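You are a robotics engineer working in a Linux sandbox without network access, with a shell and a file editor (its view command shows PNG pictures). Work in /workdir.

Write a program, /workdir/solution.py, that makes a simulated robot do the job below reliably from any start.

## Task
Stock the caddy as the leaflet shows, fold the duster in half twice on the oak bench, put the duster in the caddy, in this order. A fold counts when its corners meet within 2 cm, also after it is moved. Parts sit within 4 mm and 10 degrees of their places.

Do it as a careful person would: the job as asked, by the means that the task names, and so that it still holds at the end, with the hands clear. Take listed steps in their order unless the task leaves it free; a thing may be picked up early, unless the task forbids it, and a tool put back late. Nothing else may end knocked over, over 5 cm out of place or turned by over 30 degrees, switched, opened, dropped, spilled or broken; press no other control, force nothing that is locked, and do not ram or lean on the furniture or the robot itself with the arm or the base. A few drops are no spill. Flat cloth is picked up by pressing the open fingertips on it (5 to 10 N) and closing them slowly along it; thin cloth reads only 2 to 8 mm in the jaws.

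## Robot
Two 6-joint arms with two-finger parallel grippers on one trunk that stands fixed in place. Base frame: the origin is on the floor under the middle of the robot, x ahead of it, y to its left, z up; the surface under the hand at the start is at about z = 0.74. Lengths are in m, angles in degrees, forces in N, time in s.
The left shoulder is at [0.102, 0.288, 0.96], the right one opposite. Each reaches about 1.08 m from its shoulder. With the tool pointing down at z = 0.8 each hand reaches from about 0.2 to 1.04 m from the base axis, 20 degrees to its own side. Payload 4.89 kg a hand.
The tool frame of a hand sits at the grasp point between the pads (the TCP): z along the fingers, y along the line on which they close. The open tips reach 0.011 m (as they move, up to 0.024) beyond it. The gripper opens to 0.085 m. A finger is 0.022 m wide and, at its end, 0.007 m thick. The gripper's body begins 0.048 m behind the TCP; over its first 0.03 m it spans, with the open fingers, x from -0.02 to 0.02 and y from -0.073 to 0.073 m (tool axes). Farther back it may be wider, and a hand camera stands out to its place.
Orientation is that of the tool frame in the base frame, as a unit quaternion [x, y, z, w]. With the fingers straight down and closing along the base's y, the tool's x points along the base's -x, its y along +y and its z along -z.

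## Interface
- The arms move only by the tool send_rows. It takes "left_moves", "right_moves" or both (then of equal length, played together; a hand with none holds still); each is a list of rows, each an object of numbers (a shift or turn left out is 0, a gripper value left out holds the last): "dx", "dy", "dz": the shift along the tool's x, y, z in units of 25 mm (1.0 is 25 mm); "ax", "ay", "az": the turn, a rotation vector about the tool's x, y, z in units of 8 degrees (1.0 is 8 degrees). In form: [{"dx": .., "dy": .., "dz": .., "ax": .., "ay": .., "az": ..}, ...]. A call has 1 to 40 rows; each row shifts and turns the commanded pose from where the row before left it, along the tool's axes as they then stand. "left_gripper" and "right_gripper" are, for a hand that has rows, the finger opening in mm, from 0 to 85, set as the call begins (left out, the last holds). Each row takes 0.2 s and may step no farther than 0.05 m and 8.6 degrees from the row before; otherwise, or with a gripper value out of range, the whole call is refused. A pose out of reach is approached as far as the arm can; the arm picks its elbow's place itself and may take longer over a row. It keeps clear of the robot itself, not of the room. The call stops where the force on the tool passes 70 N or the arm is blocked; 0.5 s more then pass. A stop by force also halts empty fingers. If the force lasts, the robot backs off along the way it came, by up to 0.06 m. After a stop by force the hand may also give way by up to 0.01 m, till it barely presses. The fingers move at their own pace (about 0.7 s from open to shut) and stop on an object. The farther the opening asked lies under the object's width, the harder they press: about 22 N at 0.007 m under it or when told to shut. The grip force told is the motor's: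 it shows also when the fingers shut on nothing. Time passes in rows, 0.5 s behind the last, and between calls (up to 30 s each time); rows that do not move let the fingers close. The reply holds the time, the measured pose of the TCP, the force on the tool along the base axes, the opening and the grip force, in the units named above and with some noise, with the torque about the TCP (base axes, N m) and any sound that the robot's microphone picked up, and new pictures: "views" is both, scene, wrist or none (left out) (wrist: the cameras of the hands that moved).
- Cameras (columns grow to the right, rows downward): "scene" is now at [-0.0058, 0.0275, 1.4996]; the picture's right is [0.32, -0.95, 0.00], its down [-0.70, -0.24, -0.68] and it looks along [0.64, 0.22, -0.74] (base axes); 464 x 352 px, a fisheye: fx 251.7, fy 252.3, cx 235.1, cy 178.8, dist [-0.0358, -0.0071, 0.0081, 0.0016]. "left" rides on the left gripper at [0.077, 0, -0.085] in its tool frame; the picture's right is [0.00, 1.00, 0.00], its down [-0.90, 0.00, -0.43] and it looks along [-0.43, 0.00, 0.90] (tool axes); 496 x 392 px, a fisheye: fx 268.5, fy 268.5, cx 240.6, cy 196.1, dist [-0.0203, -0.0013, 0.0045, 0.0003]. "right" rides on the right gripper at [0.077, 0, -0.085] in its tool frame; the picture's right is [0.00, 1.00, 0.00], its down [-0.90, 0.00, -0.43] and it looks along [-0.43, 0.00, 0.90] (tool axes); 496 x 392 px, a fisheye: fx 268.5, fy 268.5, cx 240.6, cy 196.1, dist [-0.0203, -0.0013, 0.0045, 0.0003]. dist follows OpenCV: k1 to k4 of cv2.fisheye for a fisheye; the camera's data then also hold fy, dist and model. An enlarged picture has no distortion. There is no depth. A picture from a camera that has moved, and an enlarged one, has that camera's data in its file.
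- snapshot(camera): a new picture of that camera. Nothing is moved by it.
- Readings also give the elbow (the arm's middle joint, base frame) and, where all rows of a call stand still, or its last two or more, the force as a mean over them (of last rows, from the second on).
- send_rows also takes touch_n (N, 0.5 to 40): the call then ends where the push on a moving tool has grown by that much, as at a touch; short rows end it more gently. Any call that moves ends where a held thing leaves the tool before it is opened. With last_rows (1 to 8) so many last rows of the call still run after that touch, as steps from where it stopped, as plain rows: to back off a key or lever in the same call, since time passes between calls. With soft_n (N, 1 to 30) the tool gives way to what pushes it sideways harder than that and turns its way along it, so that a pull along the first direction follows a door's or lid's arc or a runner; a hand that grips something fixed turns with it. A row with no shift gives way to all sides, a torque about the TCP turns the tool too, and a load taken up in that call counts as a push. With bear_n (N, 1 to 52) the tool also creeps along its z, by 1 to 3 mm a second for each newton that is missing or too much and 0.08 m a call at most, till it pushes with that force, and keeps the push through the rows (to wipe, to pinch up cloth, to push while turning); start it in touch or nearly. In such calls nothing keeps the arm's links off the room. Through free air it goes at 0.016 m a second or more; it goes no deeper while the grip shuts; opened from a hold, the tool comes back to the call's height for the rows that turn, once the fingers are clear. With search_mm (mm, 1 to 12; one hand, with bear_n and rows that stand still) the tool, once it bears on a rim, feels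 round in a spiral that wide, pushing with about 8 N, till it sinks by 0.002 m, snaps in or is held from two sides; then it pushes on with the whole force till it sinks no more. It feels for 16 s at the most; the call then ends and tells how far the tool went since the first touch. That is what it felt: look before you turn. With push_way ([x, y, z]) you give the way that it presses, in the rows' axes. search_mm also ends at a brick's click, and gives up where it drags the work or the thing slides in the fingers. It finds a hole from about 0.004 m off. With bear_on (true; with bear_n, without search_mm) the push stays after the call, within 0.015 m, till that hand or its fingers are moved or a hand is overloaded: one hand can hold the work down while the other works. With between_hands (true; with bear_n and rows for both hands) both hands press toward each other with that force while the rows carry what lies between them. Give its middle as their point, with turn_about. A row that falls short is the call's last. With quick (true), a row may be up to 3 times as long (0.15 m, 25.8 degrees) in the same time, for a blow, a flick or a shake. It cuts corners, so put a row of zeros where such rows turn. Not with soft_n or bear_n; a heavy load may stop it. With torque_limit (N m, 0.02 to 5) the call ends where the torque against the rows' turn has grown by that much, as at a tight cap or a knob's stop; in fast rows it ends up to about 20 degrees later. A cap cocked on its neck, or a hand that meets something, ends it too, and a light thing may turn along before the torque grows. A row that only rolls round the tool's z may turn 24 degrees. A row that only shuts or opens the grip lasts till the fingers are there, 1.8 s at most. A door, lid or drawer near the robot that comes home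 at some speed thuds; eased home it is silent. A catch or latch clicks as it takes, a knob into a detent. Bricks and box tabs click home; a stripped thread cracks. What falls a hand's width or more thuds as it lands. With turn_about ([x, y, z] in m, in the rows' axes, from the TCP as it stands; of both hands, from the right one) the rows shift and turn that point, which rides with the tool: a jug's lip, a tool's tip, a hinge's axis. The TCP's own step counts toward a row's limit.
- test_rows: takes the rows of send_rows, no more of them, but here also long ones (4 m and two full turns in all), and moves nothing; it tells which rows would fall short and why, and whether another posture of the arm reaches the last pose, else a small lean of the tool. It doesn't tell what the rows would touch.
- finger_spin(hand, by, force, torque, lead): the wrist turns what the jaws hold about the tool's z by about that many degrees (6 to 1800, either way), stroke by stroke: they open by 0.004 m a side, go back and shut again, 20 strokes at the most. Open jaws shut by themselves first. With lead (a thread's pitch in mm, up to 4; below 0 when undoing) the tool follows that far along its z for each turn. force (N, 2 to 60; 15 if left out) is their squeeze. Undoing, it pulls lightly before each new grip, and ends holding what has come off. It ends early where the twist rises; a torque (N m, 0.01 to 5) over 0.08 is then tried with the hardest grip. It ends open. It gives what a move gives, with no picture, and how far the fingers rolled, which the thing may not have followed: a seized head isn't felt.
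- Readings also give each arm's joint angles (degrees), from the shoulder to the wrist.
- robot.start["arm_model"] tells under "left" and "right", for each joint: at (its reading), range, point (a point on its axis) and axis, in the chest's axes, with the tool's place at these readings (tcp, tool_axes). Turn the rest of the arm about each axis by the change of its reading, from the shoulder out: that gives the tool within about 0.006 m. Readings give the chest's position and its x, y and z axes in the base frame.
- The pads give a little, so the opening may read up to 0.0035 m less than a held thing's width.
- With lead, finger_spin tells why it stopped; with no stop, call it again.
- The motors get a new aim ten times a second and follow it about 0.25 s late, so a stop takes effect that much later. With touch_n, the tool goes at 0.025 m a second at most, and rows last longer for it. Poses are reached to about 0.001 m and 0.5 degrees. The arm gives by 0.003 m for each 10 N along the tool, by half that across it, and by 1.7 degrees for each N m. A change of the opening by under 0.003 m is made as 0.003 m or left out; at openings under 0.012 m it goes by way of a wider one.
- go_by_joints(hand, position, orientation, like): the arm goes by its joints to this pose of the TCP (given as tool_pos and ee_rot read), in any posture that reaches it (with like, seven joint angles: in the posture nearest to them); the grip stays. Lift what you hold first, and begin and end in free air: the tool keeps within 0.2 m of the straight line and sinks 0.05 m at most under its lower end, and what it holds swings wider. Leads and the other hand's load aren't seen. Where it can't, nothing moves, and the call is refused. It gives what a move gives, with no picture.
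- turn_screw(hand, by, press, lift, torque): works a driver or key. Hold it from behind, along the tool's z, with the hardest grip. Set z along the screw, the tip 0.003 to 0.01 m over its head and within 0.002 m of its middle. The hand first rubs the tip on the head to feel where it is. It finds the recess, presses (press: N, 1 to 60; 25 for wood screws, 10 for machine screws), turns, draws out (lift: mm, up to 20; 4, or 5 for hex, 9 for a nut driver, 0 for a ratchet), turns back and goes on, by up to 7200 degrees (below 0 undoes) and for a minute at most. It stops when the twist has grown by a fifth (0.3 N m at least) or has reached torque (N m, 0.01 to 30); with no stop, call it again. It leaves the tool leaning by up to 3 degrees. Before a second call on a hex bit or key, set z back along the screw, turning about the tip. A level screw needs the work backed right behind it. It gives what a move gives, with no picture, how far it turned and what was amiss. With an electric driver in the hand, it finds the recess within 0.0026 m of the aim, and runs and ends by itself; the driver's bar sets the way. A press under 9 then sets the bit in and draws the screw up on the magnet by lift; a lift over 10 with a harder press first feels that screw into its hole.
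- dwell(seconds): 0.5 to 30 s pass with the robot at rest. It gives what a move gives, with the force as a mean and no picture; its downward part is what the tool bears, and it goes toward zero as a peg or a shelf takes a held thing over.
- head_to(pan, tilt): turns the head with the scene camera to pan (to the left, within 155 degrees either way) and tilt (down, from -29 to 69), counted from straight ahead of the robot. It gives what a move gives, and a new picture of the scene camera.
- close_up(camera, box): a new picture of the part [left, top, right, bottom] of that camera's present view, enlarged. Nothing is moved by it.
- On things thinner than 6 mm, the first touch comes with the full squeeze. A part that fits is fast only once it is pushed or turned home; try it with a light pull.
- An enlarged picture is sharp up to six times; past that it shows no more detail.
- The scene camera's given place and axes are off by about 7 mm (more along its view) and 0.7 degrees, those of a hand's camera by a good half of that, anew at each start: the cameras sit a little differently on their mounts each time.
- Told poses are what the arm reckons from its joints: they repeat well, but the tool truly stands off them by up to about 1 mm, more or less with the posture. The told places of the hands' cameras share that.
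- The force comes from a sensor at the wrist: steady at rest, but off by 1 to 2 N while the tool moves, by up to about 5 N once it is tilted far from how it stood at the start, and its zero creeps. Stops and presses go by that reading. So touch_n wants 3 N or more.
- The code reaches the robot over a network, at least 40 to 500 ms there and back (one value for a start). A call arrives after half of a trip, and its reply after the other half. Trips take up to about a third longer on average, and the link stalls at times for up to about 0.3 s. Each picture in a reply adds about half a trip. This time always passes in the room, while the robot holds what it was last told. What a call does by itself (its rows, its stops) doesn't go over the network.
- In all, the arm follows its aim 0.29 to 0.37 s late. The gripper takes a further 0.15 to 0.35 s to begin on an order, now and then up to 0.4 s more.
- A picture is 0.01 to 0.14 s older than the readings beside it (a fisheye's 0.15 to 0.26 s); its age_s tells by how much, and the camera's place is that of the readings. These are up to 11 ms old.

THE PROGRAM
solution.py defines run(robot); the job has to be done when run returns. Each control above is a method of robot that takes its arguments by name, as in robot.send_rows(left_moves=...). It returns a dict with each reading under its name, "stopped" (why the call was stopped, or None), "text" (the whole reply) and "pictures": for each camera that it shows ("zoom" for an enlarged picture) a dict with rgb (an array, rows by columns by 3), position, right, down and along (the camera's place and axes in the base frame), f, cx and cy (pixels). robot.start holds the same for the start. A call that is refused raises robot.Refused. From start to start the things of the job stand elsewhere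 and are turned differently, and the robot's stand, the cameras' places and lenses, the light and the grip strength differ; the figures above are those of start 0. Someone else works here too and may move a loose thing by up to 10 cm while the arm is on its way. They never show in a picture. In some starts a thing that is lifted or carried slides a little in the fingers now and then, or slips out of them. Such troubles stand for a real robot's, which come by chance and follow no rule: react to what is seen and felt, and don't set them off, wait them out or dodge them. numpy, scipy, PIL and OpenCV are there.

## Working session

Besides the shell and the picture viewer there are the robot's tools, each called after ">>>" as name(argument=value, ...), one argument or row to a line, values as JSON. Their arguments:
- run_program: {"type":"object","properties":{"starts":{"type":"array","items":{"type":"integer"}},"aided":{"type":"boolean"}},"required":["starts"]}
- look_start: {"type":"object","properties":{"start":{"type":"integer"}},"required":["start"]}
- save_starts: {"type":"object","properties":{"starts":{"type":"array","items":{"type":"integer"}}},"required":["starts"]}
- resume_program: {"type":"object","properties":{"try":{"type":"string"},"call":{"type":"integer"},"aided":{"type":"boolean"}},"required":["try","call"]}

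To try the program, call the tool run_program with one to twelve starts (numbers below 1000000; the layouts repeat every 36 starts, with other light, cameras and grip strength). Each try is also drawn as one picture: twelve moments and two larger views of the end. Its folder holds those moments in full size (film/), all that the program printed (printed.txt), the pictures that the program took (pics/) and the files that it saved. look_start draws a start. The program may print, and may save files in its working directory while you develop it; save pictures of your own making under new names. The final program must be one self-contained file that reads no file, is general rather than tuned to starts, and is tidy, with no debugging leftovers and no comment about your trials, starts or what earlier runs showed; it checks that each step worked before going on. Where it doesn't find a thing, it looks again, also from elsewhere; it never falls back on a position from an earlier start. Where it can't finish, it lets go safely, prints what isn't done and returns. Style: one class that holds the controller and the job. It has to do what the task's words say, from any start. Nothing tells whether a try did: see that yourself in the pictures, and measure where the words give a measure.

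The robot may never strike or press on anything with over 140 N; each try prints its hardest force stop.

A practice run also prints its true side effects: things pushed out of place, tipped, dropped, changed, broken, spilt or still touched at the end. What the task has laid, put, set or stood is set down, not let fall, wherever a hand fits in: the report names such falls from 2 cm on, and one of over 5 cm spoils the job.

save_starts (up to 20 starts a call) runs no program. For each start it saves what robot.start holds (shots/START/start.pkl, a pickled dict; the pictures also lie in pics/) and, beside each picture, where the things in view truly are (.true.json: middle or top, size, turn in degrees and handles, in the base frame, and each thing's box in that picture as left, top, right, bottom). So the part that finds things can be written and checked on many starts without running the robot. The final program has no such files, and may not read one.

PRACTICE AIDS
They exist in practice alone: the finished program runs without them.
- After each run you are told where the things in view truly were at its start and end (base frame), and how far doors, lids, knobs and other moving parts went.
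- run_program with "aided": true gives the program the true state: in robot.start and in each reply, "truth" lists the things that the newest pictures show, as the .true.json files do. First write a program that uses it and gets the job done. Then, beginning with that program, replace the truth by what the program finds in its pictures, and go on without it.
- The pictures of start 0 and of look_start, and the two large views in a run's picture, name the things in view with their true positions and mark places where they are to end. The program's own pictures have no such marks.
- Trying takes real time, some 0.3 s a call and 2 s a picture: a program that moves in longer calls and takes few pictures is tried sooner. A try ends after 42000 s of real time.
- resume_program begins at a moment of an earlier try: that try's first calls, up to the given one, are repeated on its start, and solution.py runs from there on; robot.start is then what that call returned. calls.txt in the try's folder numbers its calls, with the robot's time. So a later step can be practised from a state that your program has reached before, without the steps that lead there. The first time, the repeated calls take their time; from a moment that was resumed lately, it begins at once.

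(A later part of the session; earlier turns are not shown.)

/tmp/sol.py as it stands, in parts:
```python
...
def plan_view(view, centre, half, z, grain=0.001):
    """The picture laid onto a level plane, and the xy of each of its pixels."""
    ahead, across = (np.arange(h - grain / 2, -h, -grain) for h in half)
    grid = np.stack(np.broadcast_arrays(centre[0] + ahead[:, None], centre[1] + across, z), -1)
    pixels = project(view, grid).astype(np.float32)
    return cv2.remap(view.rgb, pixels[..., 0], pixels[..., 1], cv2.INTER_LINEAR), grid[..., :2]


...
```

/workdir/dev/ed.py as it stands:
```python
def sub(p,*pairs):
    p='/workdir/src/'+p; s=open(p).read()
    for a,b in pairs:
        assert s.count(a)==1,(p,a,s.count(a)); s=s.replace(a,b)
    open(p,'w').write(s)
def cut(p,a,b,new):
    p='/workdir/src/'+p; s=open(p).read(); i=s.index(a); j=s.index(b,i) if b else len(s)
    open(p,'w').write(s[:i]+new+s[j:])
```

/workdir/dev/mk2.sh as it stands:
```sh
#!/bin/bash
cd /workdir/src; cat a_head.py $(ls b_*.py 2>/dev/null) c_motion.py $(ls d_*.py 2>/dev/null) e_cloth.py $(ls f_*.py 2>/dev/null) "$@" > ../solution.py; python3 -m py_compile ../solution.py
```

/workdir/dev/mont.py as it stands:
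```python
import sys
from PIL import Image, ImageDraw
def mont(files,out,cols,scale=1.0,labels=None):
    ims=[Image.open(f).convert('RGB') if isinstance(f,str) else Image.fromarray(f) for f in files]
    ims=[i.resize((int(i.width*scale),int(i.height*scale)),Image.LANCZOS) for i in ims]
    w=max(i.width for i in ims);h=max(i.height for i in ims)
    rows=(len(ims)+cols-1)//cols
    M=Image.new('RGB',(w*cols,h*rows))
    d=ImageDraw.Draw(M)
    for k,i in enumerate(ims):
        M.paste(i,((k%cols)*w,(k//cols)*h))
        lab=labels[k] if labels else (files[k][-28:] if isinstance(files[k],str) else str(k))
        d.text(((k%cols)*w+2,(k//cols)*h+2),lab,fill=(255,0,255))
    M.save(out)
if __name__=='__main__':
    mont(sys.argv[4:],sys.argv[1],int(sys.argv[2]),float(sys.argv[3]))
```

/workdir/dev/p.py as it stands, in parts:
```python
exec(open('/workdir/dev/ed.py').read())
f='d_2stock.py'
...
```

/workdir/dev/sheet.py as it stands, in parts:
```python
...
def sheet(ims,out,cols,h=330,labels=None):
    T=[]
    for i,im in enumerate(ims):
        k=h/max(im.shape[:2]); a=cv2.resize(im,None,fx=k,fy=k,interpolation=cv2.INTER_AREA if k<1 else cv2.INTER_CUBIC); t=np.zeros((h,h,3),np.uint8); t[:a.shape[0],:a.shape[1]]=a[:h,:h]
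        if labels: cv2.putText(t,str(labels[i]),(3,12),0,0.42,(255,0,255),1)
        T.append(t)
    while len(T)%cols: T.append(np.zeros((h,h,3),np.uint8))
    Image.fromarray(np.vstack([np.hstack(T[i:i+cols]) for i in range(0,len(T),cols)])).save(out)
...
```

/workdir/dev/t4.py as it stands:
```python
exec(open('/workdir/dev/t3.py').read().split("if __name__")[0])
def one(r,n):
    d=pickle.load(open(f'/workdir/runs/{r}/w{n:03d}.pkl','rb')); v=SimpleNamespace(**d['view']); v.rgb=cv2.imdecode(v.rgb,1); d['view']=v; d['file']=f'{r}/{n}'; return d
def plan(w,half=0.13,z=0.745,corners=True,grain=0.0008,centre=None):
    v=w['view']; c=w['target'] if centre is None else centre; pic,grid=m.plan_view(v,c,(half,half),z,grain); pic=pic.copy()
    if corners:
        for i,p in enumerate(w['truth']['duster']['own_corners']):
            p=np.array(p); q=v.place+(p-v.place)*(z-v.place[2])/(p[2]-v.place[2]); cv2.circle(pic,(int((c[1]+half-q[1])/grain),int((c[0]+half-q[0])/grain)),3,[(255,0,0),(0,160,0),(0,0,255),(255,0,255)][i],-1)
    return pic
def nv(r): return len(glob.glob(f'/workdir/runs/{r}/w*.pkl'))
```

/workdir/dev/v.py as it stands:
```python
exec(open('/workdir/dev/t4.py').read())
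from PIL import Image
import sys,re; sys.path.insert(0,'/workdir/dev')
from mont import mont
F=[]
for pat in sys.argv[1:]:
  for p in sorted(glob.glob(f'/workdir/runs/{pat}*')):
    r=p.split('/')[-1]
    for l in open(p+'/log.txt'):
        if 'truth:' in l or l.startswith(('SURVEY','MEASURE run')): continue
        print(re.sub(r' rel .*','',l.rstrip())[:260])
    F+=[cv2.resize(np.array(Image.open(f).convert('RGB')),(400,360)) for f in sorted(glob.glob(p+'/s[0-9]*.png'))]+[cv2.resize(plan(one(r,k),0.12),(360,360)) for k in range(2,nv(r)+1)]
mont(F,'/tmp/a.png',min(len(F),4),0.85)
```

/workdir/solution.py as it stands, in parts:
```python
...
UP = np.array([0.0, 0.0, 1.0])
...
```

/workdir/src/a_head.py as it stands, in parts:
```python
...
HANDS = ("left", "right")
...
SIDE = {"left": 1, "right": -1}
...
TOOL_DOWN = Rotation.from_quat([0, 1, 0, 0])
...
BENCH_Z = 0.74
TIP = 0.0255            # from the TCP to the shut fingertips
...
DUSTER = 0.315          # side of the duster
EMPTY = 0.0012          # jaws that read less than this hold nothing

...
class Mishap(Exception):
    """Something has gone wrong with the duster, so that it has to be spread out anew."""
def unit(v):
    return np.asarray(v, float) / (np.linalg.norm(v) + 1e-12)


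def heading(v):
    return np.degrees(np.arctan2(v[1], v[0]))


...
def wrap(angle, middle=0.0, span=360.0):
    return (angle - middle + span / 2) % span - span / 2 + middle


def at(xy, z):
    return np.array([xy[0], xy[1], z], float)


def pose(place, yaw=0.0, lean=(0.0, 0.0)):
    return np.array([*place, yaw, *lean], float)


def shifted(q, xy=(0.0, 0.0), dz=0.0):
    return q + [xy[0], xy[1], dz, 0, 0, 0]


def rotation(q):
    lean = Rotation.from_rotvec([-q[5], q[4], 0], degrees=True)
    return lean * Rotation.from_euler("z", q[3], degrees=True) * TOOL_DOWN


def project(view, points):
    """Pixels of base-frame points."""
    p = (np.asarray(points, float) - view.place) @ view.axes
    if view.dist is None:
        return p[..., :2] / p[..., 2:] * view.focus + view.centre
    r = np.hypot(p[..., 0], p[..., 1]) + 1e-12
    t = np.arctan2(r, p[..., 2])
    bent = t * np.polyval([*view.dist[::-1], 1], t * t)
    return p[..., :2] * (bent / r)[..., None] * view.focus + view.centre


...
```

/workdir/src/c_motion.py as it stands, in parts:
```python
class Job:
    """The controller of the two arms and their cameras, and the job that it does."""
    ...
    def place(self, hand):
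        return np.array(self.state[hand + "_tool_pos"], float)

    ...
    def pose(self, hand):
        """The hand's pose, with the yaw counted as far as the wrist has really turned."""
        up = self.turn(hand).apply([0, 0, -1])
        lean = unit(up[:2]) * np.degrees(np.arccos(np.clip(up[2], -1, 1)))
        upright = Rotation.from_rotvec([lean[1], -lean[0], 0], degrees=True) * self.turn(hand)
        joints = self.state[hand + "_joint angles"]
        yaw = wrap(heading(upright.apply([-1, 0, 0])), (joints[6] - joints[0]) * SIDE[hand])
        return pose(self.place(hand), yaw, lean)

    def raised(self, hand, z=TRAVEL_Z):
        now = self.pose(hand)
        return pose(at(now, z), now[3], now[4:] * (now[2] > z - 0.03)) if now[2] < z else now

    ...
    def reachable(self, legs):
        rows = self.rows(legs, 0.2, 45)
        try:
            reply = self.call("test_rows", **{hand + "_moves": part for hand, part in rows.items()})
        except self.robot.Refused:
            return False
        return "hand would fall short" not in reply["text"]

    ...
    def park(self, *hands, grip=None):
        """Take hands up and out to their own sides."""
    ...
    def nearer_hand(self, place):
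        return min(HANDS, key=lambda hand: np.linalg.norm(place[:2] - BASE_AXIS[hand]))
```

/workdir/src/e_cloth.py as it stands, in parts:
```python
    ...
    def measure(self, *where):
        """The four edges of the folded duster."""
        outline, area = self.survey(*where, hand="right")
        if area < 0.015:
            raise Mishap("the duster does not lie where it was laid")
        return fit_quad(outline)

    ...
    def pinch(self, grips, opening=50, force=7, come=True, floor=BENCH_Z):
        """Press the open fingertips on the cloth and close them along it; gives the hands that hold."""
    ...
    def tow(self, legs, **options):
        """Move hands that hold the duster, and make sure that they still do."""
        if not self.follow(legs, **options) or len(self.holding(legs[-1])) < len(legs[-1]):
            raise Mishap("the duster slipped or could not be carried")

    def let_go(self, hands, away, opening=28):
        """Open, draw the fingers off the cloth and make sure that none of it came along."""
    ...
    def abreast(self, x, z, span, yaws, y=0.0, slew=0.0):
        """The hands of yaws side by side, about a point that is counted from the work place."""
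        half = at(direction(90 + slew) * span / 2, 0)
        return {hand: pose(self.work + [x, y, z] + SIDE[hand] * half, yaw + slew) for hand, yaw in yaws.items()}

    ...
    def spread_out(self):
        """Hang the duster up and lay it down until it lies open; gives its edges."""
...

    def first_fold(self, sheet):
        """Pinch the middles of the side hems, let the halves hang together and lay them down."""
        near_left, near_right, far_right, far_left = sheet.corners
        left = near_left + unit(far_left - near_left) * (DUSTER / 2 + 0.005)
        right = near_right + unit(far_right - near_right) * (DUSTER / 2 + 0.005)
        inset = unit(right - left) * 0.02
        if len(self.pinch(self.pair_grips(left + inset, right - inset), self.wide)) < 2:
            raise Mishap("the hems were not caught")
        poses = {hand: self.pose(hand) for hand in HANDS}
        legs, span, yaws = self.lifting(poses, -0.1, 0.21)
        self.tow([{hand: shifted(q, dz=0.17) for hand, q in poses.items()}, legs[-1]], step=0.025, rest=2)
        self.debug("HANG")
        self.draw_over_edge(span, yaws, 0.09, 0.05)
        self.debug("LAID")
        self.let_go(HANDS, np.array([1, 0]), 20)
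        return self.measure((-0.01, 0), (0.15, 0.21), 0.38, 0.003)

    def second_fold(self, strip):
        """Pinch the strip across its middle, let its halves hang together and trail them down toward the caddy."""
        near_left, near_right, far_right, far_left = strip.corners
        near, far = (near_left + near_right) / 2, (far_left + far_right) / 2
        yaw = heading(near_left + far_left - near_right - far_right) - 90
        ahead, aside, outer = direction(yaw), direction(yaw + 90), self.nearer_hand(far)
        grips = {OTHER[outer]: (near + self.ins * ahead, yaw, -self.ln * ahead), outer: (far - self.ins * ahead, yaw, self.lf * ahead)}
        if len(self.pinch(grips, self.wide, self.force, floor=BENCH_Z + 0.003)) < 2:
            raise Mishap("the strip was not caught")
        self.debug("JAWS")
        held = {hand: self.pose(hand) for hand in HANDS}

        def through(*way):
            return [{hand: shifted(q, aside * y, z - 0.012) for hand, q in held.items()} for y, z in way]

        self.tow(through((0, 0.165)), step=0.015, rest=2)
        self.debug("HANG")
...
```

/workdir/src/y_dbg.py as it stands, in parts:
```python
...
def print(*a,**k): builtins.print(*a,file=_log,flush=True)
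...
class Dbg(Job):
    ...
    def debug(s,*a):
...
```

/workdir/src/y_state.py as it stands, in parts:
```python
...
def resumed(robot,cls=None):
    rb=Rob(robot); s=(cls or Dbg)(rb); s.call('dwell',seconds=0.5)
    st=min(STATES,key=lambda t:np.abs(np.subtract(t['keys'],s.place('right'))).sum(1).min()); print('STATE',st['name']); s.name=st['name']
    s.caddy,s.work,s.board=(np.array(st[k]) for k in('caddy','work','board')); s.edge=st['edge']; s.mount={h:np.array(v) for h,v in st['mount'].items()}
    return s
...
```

>>> resume_program(
  try="028_start202",
  call=86,
  aided=true,
)

```text
start 202: the program ran to its end; ended at 277 s after 29 calls; force stops 0; side effects: none; picture: runs/037_start202/film.png
truly, at the start (base frame, m): stubby brush middle [0.493, 0.339, 0.786], turned 45.0 degrees; air puffer middle [0.668, 0.241, 0.795], turned -75.0 degrees; cleaner bottle middle [0.543, 0.32, 0.785], turned -101.0 degrees; swab tube middle [0.654, 0.387, 0.783], turned -114.0 degrees; duster middle [0.606, -0.007, 0.757], its own corners [[0.545, -0.045, 0.741], [0.492, 0.009, 0.744], [0.672, -0.014, 0.741], [0.618, -0.083, 0.746]], 25% lying open; oak bench top [0.678, -0.02, 0.74], turned -90.0 degrees; caddy top [0.521, -0.325, 0.746], turned -90.0 degrees; caddy middle [0.548, -0.325, 0.755], turned -90.0 degrees; cleaning job board middle [0.548, 0.315, 0.744], turned -90.0 degrees; leaflet middle [0.863, 0.05, 0.873], turned -95.0 degrees
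truly, at the end (base frame, m): stubby brush middle [0.493, 0.339, 0.786], turned 45.0 degrees; air puffer middle [0.668, 0.241, 0.795], turned -75.0 degrees; cleaner bottle middle [0.543, 0.32, 0.785], turned -101.0 degrees; swab tube middle [0.654, 0.387, 0.783], turned -114.0 degrees; duster middle [0.53, -0.033, 0.746], its own corners [[0.513, 0.078, 0.741], [0.433, 0.017, 0.741], [0.444, 0.035, 0.741], [0.511, 0.076, 0.742]], 31% lying open; oak bench top [0.678, -0.02, 0.74], turned -90.0 degrees; caddy top [0.521, -0.325, 0.746], turned -90.0 degrees; leaflet middle [0.863, 0.05, 0.873], turned -95.0 degrees; caddy middle [0.548, -0.325, 0.755], turned -90.0 degrees; cleaning job board middle [0.548, 0.315, 0.744], turned -90.0 degrees
```

```bash
cd /workdir; python dev/v.py 037
```

```text
STATE 028_start202
     TRUE [[-80.6, -160.6, 1.0], [-83.6, -158.6, 2.0], [-81.6, 157.4, 4.0], [-75.6, 155.4, 3.0]] d01,12,23,30,02,13 [4, 316, 6, 316, 318, 314] t 220 real 5 c 3 w 1
air l F[0.4, 1.1] tx -0.05 z 0.7781 roll -0.16 w 49.9 | r F[-0.3, 0.3] tx 0.04 z 0.7780 roll 0.12 w 50.6 | [-161, -159, 157, 155]
down l F[0.6, 1.1] tx -0.1 z 0.7663 roll -0.16 w 49.9 | r F[-0.2, 4.9] tx -0.02 z 0.7635 roll 0.01 w 49.9 | [-160, -158, 156, 154]
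level l F[0.3, 6.3] tx 0.1 z 0.7650 roll -0.05 w 49.9 | r F[0.4, 4.6] tx 0.04 z 0.7635 roll 0.01 w 49.9 | [-160, -158, 156, 154]
level l F[-0.6, 4.8] tx 0.04 z 0.7648 roll -0.63 w 49.9 | r F[0.7, 4.5] tx 0.04 z 0.7635 roll 0.01 w 49.9 | [-160, -158, 156, 154]
38 l F[0.4, 6.4] tx 0.03 z 0.7665 roll -0.83 w 36.8 | r F[0.0, 6.5] tx 0.04 z 0.7652 roll 0.01 w 38.1 | [-155, -153, 151, 150]
25 l F[1.7, 6.0] tx 0.04 z 0.7673 roll -0.97 w 25.0 | r F[0.7, 5.2] tx 0.06 z 0.7663 roll 0.23 w 25.6 | [-148, -145, 145, 144]
12 l F[1.6, 6.2] tx 0.06 z 0.7678 roll -0.40 w 12.5 | r F[-0.6, 5.5] tx 0.01 z 0.7668 roll 0.01 w 12.5 | [-143, -140, 137, 139]
0 l F[0.4, 5.5] tx -0.11 z 0.7678 roll -0.39 w 3.8 | r F[-1.3, 5.7] tx -0.03 z 0.7667 roll 0.01 w 2.6 | [-143, -140, 138, 140]
up l F[0.4, 0.3] tx -0.09 z 0.7771 roll -0.40 w 3.8 | r F[-0.1, -0.1] tx 0.02 z 0.7761 roll 0.01 w 2.6 | [-143, -141, 140, 142]
JAWS [[-11, -143, -35], [-13, -141, -33], [-13, 140, -33], [-7, 142, -34]] [0.4563 0.014  0.7761] [0.5837 0.0139 0.7771]
HANG [[34, -17, -188], [-9, -10, -165], [-12, 12, -164], [44, 36, -188]] D [49, 22, 65, 54, 59, 74] c 17
HANG [[42, -27, -188], [-7, -13, -166], [-11, 7, -165], [45, -18, -188]] D [56, 20, 65, 9, 67, 57] c 19
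LAID [[57, 185, -29], [-23, 124, -29], [-12, 141, -29], [54, 183, -28]] D [101, 20, 78, 4, 82, 97] c 21
MEASURE second_fold edges [203.8, 202.4, 156.5, 137.9] stray 24.3 gaps [14.7, 38.2, 5.3, 18.5]
     TRUE [[-13.6, 65.4, 1.0], [-93.6, 4.4, 1.0], [-82.6, 22.4, 1.0], [-15.6, 63.4, 2.0]] d01,12,23,30,02,13 [101, 21, 79, 3, 81, 98] t 276 real 200 c 27 w 2
```

View /tmp/a.png

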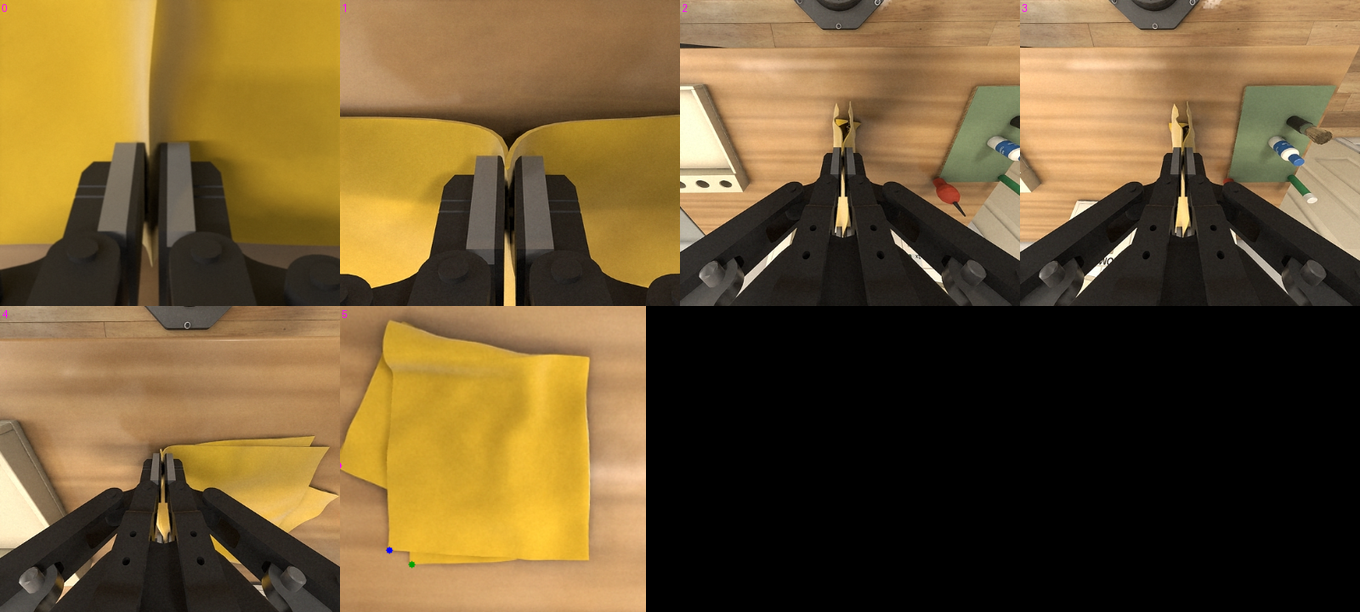

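```bash
cd /workdir && cp -r src /tmp/src_before_h2 && cp src/e_cloth.py dev/e_cloth_mfold2.txt
python - <<'E'
exec(open('/workdir/dev/ed.py').read())
sub('a_head.py',('''def project(view, points):''','''def attitude(turn, yaw):
    """Yaw and leans of a tool that is turned so, with the yaw nearest to the given one."""
    up = turn.apply([0, 0, -1])
    lean = unit(up[:2]) * np.degrees(np.arccos(np.clip(up[2], -1, 1)))
    upright = Rotation.from_rotvec([lean[1], -lean[0], 0], degrees=True) * turn
    return wrap(heading(upright.apply([-1, 0, 0])), yaw), lean


def project(view, points):'''))
cut('c_motion.py','        up = self.turn(hand).apply([0, 0, -1])','    def raised','''        joints = self.state[hand + "_joint angles"]
        return pose(self.place(hand), *attitude(self.turn(hand), (joints[6] - joints[0]) * SIDE[hand]))

''')
cut('e_cloth.py','    def first_fold','','''    def first_fold(self, sheet):
        """Pinch the middles of the side hems, let the halves hang together and trail them down, end on to the robot."""
        near_left, near_right, far_right, far_left = sheet.corners
        left = near_left + unit(far_left - near_left) * (DUSTER / 2 + 0.005)
        right = near_right + unit(far_right - near_right) * (DUSTER / 2 + 0.005)
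        inset, side = unit(right - left) * 0.02, SIDE[self.nearer_hand(self.work)]
        yaw = heading(left - right) - 90 + 90 * side
        if len(self.pinch({"left": (left + inset, yaw), "right": (right - inset, yaw)})) < 2:
            raise Mishap("the hems were not caught")
        held = {hand: self.pose(hand) for hand in HANDS}
        span, yaws = np.linalg.norm(self.place("left") - self.place("right")), dict.fromkeys(HANDS, 90 * side)
        x = self.edge - OVERHANG + DUSTER / 2 - self.work[0]
        self.tow([{hand: shifted(q, dz=0.16) for hand, q in held.items()}], step=0.02, rest=2)
        self.debug("HANG")
        self.tow([self.abreast(x, 0.2, span, yaws, 0.15 * t, -90 * side * t) for t in np.linspace(0, 1, 16)],
                 step=0.02, rest=3)
        self.debug("HANG")
        way = [(0.15, 0.172), (0.09, 0.156), (0.03, 0.13), (-0.03, 0.088), (-0.1, 0.031)]
        self.tow([self.abreast(x, z, span, yaws, y, -90 * side) for y, z in way], step=0.015)
        self.debug("LAID")
        self.let_go(HANDS, np.array([0, -1]), 20)
        return self.measure((x, -0.04), (0.2, 0.15), 0.42, 0.002)

    def clasp(self, line, x, z, pitch):
        """Poses of both hands with their fingertips on a line across the bench and their wrists pitched ahead."""
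        poses = {}
        for hand, end in zip(HANDS, line):
            yaw = -90 * SIDE[hand]
            turn = Rotation.from_euler("zxyz", [yaw, -SPLAY * SIDE[hand], pitch, heading(line[0] - line[1]) - 90],
                                       degrees=True) * TOOL_DOWN
            poses[hand] = pose(at(end + [x, 0], BENCH_Z + z) - turn.apply(UP) * TIP, *attitude(turn, yaw))
        return poses
''')
sub('a_head.py',('EMPTY = 0.0012 ','OVERHANG = 0.027        # of an edge of the duster that is to be taken by its faces\nSPLAY = 14              # outward lean of two hands that work side by side\nEMPTY = 0.0012 '))
E
cat > src/z5.py <<'E'
def run(robot):
    s=resumed(robot)
    try:
        strip=s.first_fold(s.spread_out()); print('edge',s.edge,'work',s.work,'c',s.n)
        s.park('left','right')
        for dy in (0,-0.07,0.13):
          for dx in (0,0.1):
            line=np.array([[s.edge-0.004+dx,s.work[1]-0.04+dy+0.06],[s.edge-0.004+dx,s.work[1]-0.04+dy-0.06]])
            for p in (-45,-60,-75):
                print('R',dy,dx,p,s.reachable([s.clasp(line,0,0.15,0),s.clasp(line,-0.02,0.08,p/2),s.clasp(line,-0.03,0.03,p),s.clasp(line,0,0,p)]))
    except Exception: print(traceback.format_exc())
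E
grep -n "^UP" src/*.py; bash dev/mk2.sh y_dbg.py y_state.py z5.py; python - <<'E'
import importlib.util,numpy as np
sp=importlib.util.spec_from_file_location('sol','/workdir/solution.py'); 
import os; os.chdir('/tmp'); m=importlib.util.module_from_spec(sp); sp.loader.exec_module(m)
line=np.array([[0.36,0.06],[0.36,-0.06]])
for p in (0,-60):
    for h,q in m.Job.clasp(None,line,0,0,p).items(): print(h,q,m.rotation(q).as_matrix().T.round(2).tolist())
E
grep -n "SHEET" -A1 runs/028_start202/log.txt | cut -c1-60,150-
```

```text
src/b_2parts.py:4:UP = np.array([0.0, 0.0, 1.0])
18:SHEET edges [335.0, 292.2, 264.3, 239.3] stray 44.8 gaps 9.8]]
19-     TRUE [[-133.6, -116.6, 1.0], [130.4, -156.6, 23.0], 9] t 134 real 470 c 55 w 14
--
29:SHEET edges [317.0, 315.6, 319.3, 313.8] stray 5.3 gaps [9]]
30-     TRUE [[149.4, -159.6, 14.0], [-159.6, -141.6, 1.0], 38] t 179 real 639 c 72 w 15
Traceback (most recent call last):
  File "<stdin>", line 6, in <module>
  File "/workdir/solution.py", line 1194, in clasp
    turn = Rotation.from_euler("zxyz", [yaw, -SPLAY * SIDE[hand], pitch, heading(line[0] - line[1]) - 90],
           ~~~~~~~~~~~~~~~~~~~^^^^^^^^^^^^^^^^^^^^^^^^^^^^^^^^^^^^^^^^^^^^^^^^^^^^^^^^^^^^^^^^^^^^^^^^^^^^
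                               degrees=True) * TOOL_DOWN
                               ^^^^^^^^^^^^^
  File "scipy/spatial/transform/_rotation.pyx", line 1413, in scipy.spatial.transform._rotation.Rotation.from_euler
ValueError: Expected axis specification to be a non-empty string of upto 3 characters, got zxyz
```

```bash
cd /workdir && python - <<'E'
exec(open('/workdir/dev/ed.py').read())
sub('e_cloth.py',('''            turn = Rotation.from_euler("zxyz", [yaw, -SPLAY * SIDE[hand], pitch, heading(line[0] - line[1]) - 90],
                                       degrees=True) * TOOL_DOWN
''','''            turn = (Rotation.from_euler("ZYX", [heading(line[0] - line[1]) - 90, pitch, -SPLAY * SIDE[hand]], degrees=True)
                    * rotation(pose(UP, yaw)))
'''))
E
bash dev/mk2.sh y_dbg.py y_state.py z5.py; python - <<'E'
import importlib.util,numpy as np
sp=importlib.util.spec_from_file_location('sol','/workdir/solution.py'); 
import os; os.chdir('/tmp'); m=importlib.util.module_from_spec(sp); sp.loader.exec_module(m)
line=np.array([[0.36,0.06],[0.36,-0.06]])
for p in (0,-60):
    for h,q in m.Job.clasp(None,line,0,0,p).items(): print(h,q,m.rotation(q).as_matrix().T.round(2).tolist())
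E
```

```text
left [  0.36     0.0662   0.7647 -90.       0.      14.    ] [[-0.0, 0.97, -0.24], [1.0, 0.0, -0.0], [0.0, -0.24, -0.97]]
right [  0.36    -0.0662   0.7647  90.       0.     -14.    ] [[-0.0, -0.97, -0.24], [-1.0, 0.0, 0.0], [0.0, 0.24, -0.97]]
left [  0.3386   0.0662   0.7524 -98.1098 -58.5977  16.8702] [[0.21, 0.97, -0.12], [0.5, -0.0, 0.87], [0.84, -0.24, -0.49]]
right [  0.3386  -0.0662   0.7524  98.1098 -58.5977 -16.8702] [[0.21, -0.97, -0.12], [-0.5, -0.0, -0.87], [0.84, 0.24, -0.49]]
```

>>> resume_program(
  try="028_start202",
  call=72,
  aided=true,
)

```text
start 202: the program ran to its end; ended at 240 s after 41 calls; force stops 0; side effects: none; picture: runs/038_start202/film.png
truly, at the start (base frame, m): stubby brush middle [0.493, 0.339, 0.786], turned 45.0 degrees; air puffer middle [0.668, 0.241, 0.795], turned -75.0 degrees; cleaner bottle middle [0.543, 0.32, 0.785], turned -101.0 degrees; swab tube middle [0.654, 0.387, 0.783], turned -114.0 degrees; duster middle [0.606, -0.007, 0.757], its own corners [[0.545, -0.045, 0.741], [0.492, 0.009, 0.744], [0.672, -0.014, 0.741], [0.618, -0.083, 0.746]], 25% lying open; oak bench top [0.678, -0.02, 0.74], turned -90.0 degrees; caddy top [0.521, -0.325, 0.746], turned -90.0 degrees; caddy middle [0.548, -0.325, 0.755], turned -90.0 degrees; cleaning job board middle [0.548, 0.315, 0.744], turned -90.0 degrees; leaflet middle [0.863, 0.05, 0.873], turned -95.0 degrees
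truly, at the end (base frame, m): stubby brush middle [0.493, 0.339, 0.786], turned 45.0 degrees; air puffer middle [0.668, 0.241, 0.795], turned -75.0 degrees; cleaner bottle middle [0.543, 0.32, 0.785], turned -101.0 degrees; swab tube middle [0.654, 0.387, 0.783], turned -114.0 degrees; duster middle [0.487, -0.022, 0.742], its own corners [[0.341, 0.047, 0.713], [0.332, 0.054, 0.729], [0.645, 0.054, 0.744], [0.641, 0.05, 0.742]], 50% lying open; oak bench top [0.678, -0.02, 0.74], turned -90.0 degrees; caddy top [0.521, -0.325, 0.746], turned -90.0 degrees; cleaning job board middle [0.548, 0.315, 0.744], turned -90.0 degrees; caddy middle [0.548, -0.325, 0.755], turned -90.0 degrees
```

```bash
cd /workdir; sed -i 's/0.12),(360/0.19),(360/' dev/v.py; python dev/v.py 038
```

```text
STATE 028_start202
SHEET edges [317.0, 315.5, 319.2, 314.0] stray 4.6 gaps [4.4, 2.8, 0.8, 6.2]
     TRUE [[149.4, -159.6, 14.0], [-159.6, -141.6, 1.0], [-139.6, 173.4, 1.0], [165.4, 152.4, 6.0]] d01,12,23,30,02,13 [310, 316, 306, 313, 441, 438] t 183 real 334 c 3 w 1
PINCH {'left': ([18.9, 146.8], 86, 2.9, 134), 'right': ([0.8, -130.8], 86, 2.6, 138)} ['left', 'right'] t 201 real 371 c 8 w 1
HANG [[10, -24, -164], [-1, -20, -168], [21, 294, -166], [34, 289, -160]] D [12, 315, 15, 314, 318, 311] c 10
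HANG [[-24, -13, -164], [-20, 0, -167], [295, -3, -167], [289, -17, -161]] D [14, 315, 16, 313, 319, 310] c 12
LAID [[-15, 134, -54], [-19, 141, -41], [295, 142, -28], [291, 138, -30]] D [15, 314, 6, 307, 311, 310] c 14
MEASURE first_fold edges [158.4, 314.4, 161.6, 304.5] stray 5.7 gaps [5.3, 1.5, 1.3, 4.6]
     TRUE [[-185.6, 34.4, -27.0], [-194.6, 41.4, -11.0], [118.4, 41.4, 4.0], [114.4, 37.4, 2.0]] d01,12,23,30,02,13 [20, 313, 6, 301, 306, 309] t 232 real 442 c 20 w 2
edge 0.35861560242464363 work [0.5266 0.0126 0.74  ] c 20
TEST left hand would fall short: row 6 (row 6: the arm would meet the robot's body; short by 0.007 m and 0.0 degrees; no clear posture
R 0 0 -45 False
TEST left hand would fall short: row 5, 6 (row 5: the arm would meet the other arm; short by 0.016 m and 8.0 degrees; no clear posture
R 0 0 -60 False
TEST left hand would fall short: row 5, 6 (row 5: the arm would meet the robot's body; short by 0.035 m and 20.0 degrees; no clear post
R 0 0 -75 False
R 0 0.1 -45 True
TEST left hand would fall short: row 5, 6 (row 5: the arm would meet the robot's body; short by 0.016 m and 8.0 degrees; no clear postu
R 0 0.1 -60 False
TEST left hand would fall short: row 5, 6 (row 5: the arm would meet the robot's body; short by 0.035 m and 20.0 degrees; no clear post
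R 0 0.1 -75 False
TEST right hand would fall short: row 4, 5, 6 (row 4: the arm would meet the robot's body; short by 0.003 m and 1.0 degrees; no clear p
R -0.07 0 -45 False
TEST left hand would fall short: row 5, 6 (row 5: the arm would meet the robot's body; short by 0.013 m and 6.0 degrees; no clear postu
R -0.07 0 -60 False
TEST left hand would fall short: row 5, 6 (row 5: the arm would meet the robot's body; short by 0.032 m and 18.0 degrees; no clear post
R -0.07 0 -75 False
R -0.07 0.1 -45 True
TEST left hand would fall short: row 5, 6 (row 5: the arm would meet the robot's body; short by 0.015 m and 7.0 degrees; no clear postu
R -0.07 0.1 -60 False
TEST left hand would fall short: row 5, 6 (row 5: the arm would meet the robot's body; short by 0.034 m and 19.0 degrees; no clear post
R -0.07 0.1 -75 False
TEST left hand would fall short: row 4, 5, 6 (row 4: the arm would meet the robot's body; short by 0.003 m and 1.0 degrees; no clear po
R 0.13 0 -45 False
TEST left hand would fall short: row 4, 5, 6 (row 4: the arm would meet the robot's body; short by 0.018 m and 7.0 degrees; another pos
R 0.13 0 -60 False
TEST left hand would fall short: row 4, 5, 6 (row 4: the arm would meet the robot's body; short by 0.028 m and 13.0 degrees; no clear p
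R 0.13 0 -75 False
R 0.13 0.1 -45 True
TEST left hand would fall short: row 5, 6 (row 5: the arm would meet the robot's body; short by 0.019 m and 10.0 degrees; another postu
R 0.13 0.1 -60 False
TEST left hand would fall short: row 5, 6 (row 5: the arm would meet the robot's body; short by 0.038 m and 22.0 degrees; no clear post
R 0.13 0.1 -75 False
```

View /tmp/a.png

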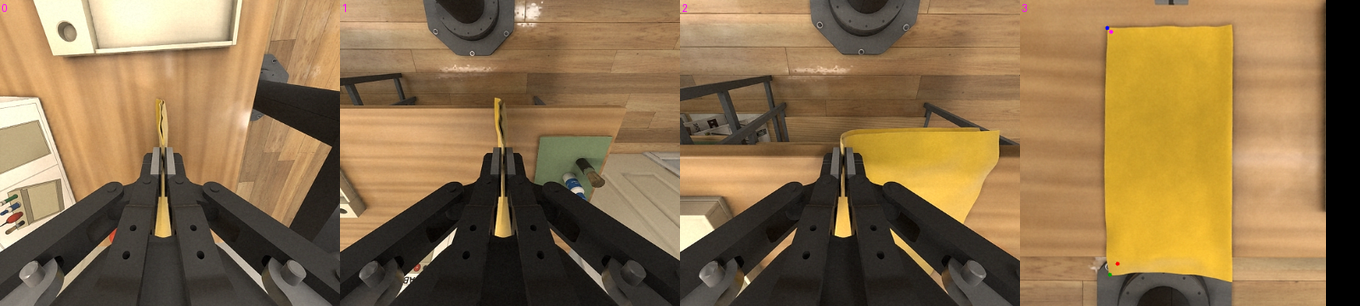

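```bash
cd /workdir
grep -h "^MAP" runs/02[78]*/log.txt | awk '{print $3}' | tr '\n' ' '; python - <<'E'
exec(open('/workdir/dev/t4.py').read())
ims=[];lab=[]
for r in ('028_start202','028_start184','028_start181','028_start200'):
    for k in range(1,nv(r)+1):
        w=one(r,k)
        if 'map_bench' in w['by']:
            e=w['truth']['caddy']['centre'][0]-0.185 if 'caddy' in w['truth'] else None
            pic,g=m.plan_view(w['view'],(e,w['target'][1]-0.06),(0.03,0.04),0.74,0.00025); pic=pic.copy(); pic[120,::8]=(255,0,0); ims.append(pic); lab.append(w['file'][4:]+' cam %.2f'%(w['view'].place[0]-e))
sheet(ims,'/tmp/a.png',4,320,lab)
E
```

```text
-0.1895 -0.1885 -0.1895 -0.1885 -0.1895 -0.1885 -0.1885 -0.1885 -0.1895 -0.1885 -0.1875 -0.1895 -0.1885 -0.1895 -0.1885 -0.1885 -0.1895 -0.1895 -0.1895 -0.1895 -0.1895 -0.1895 -0.1885 -0.1885 
```

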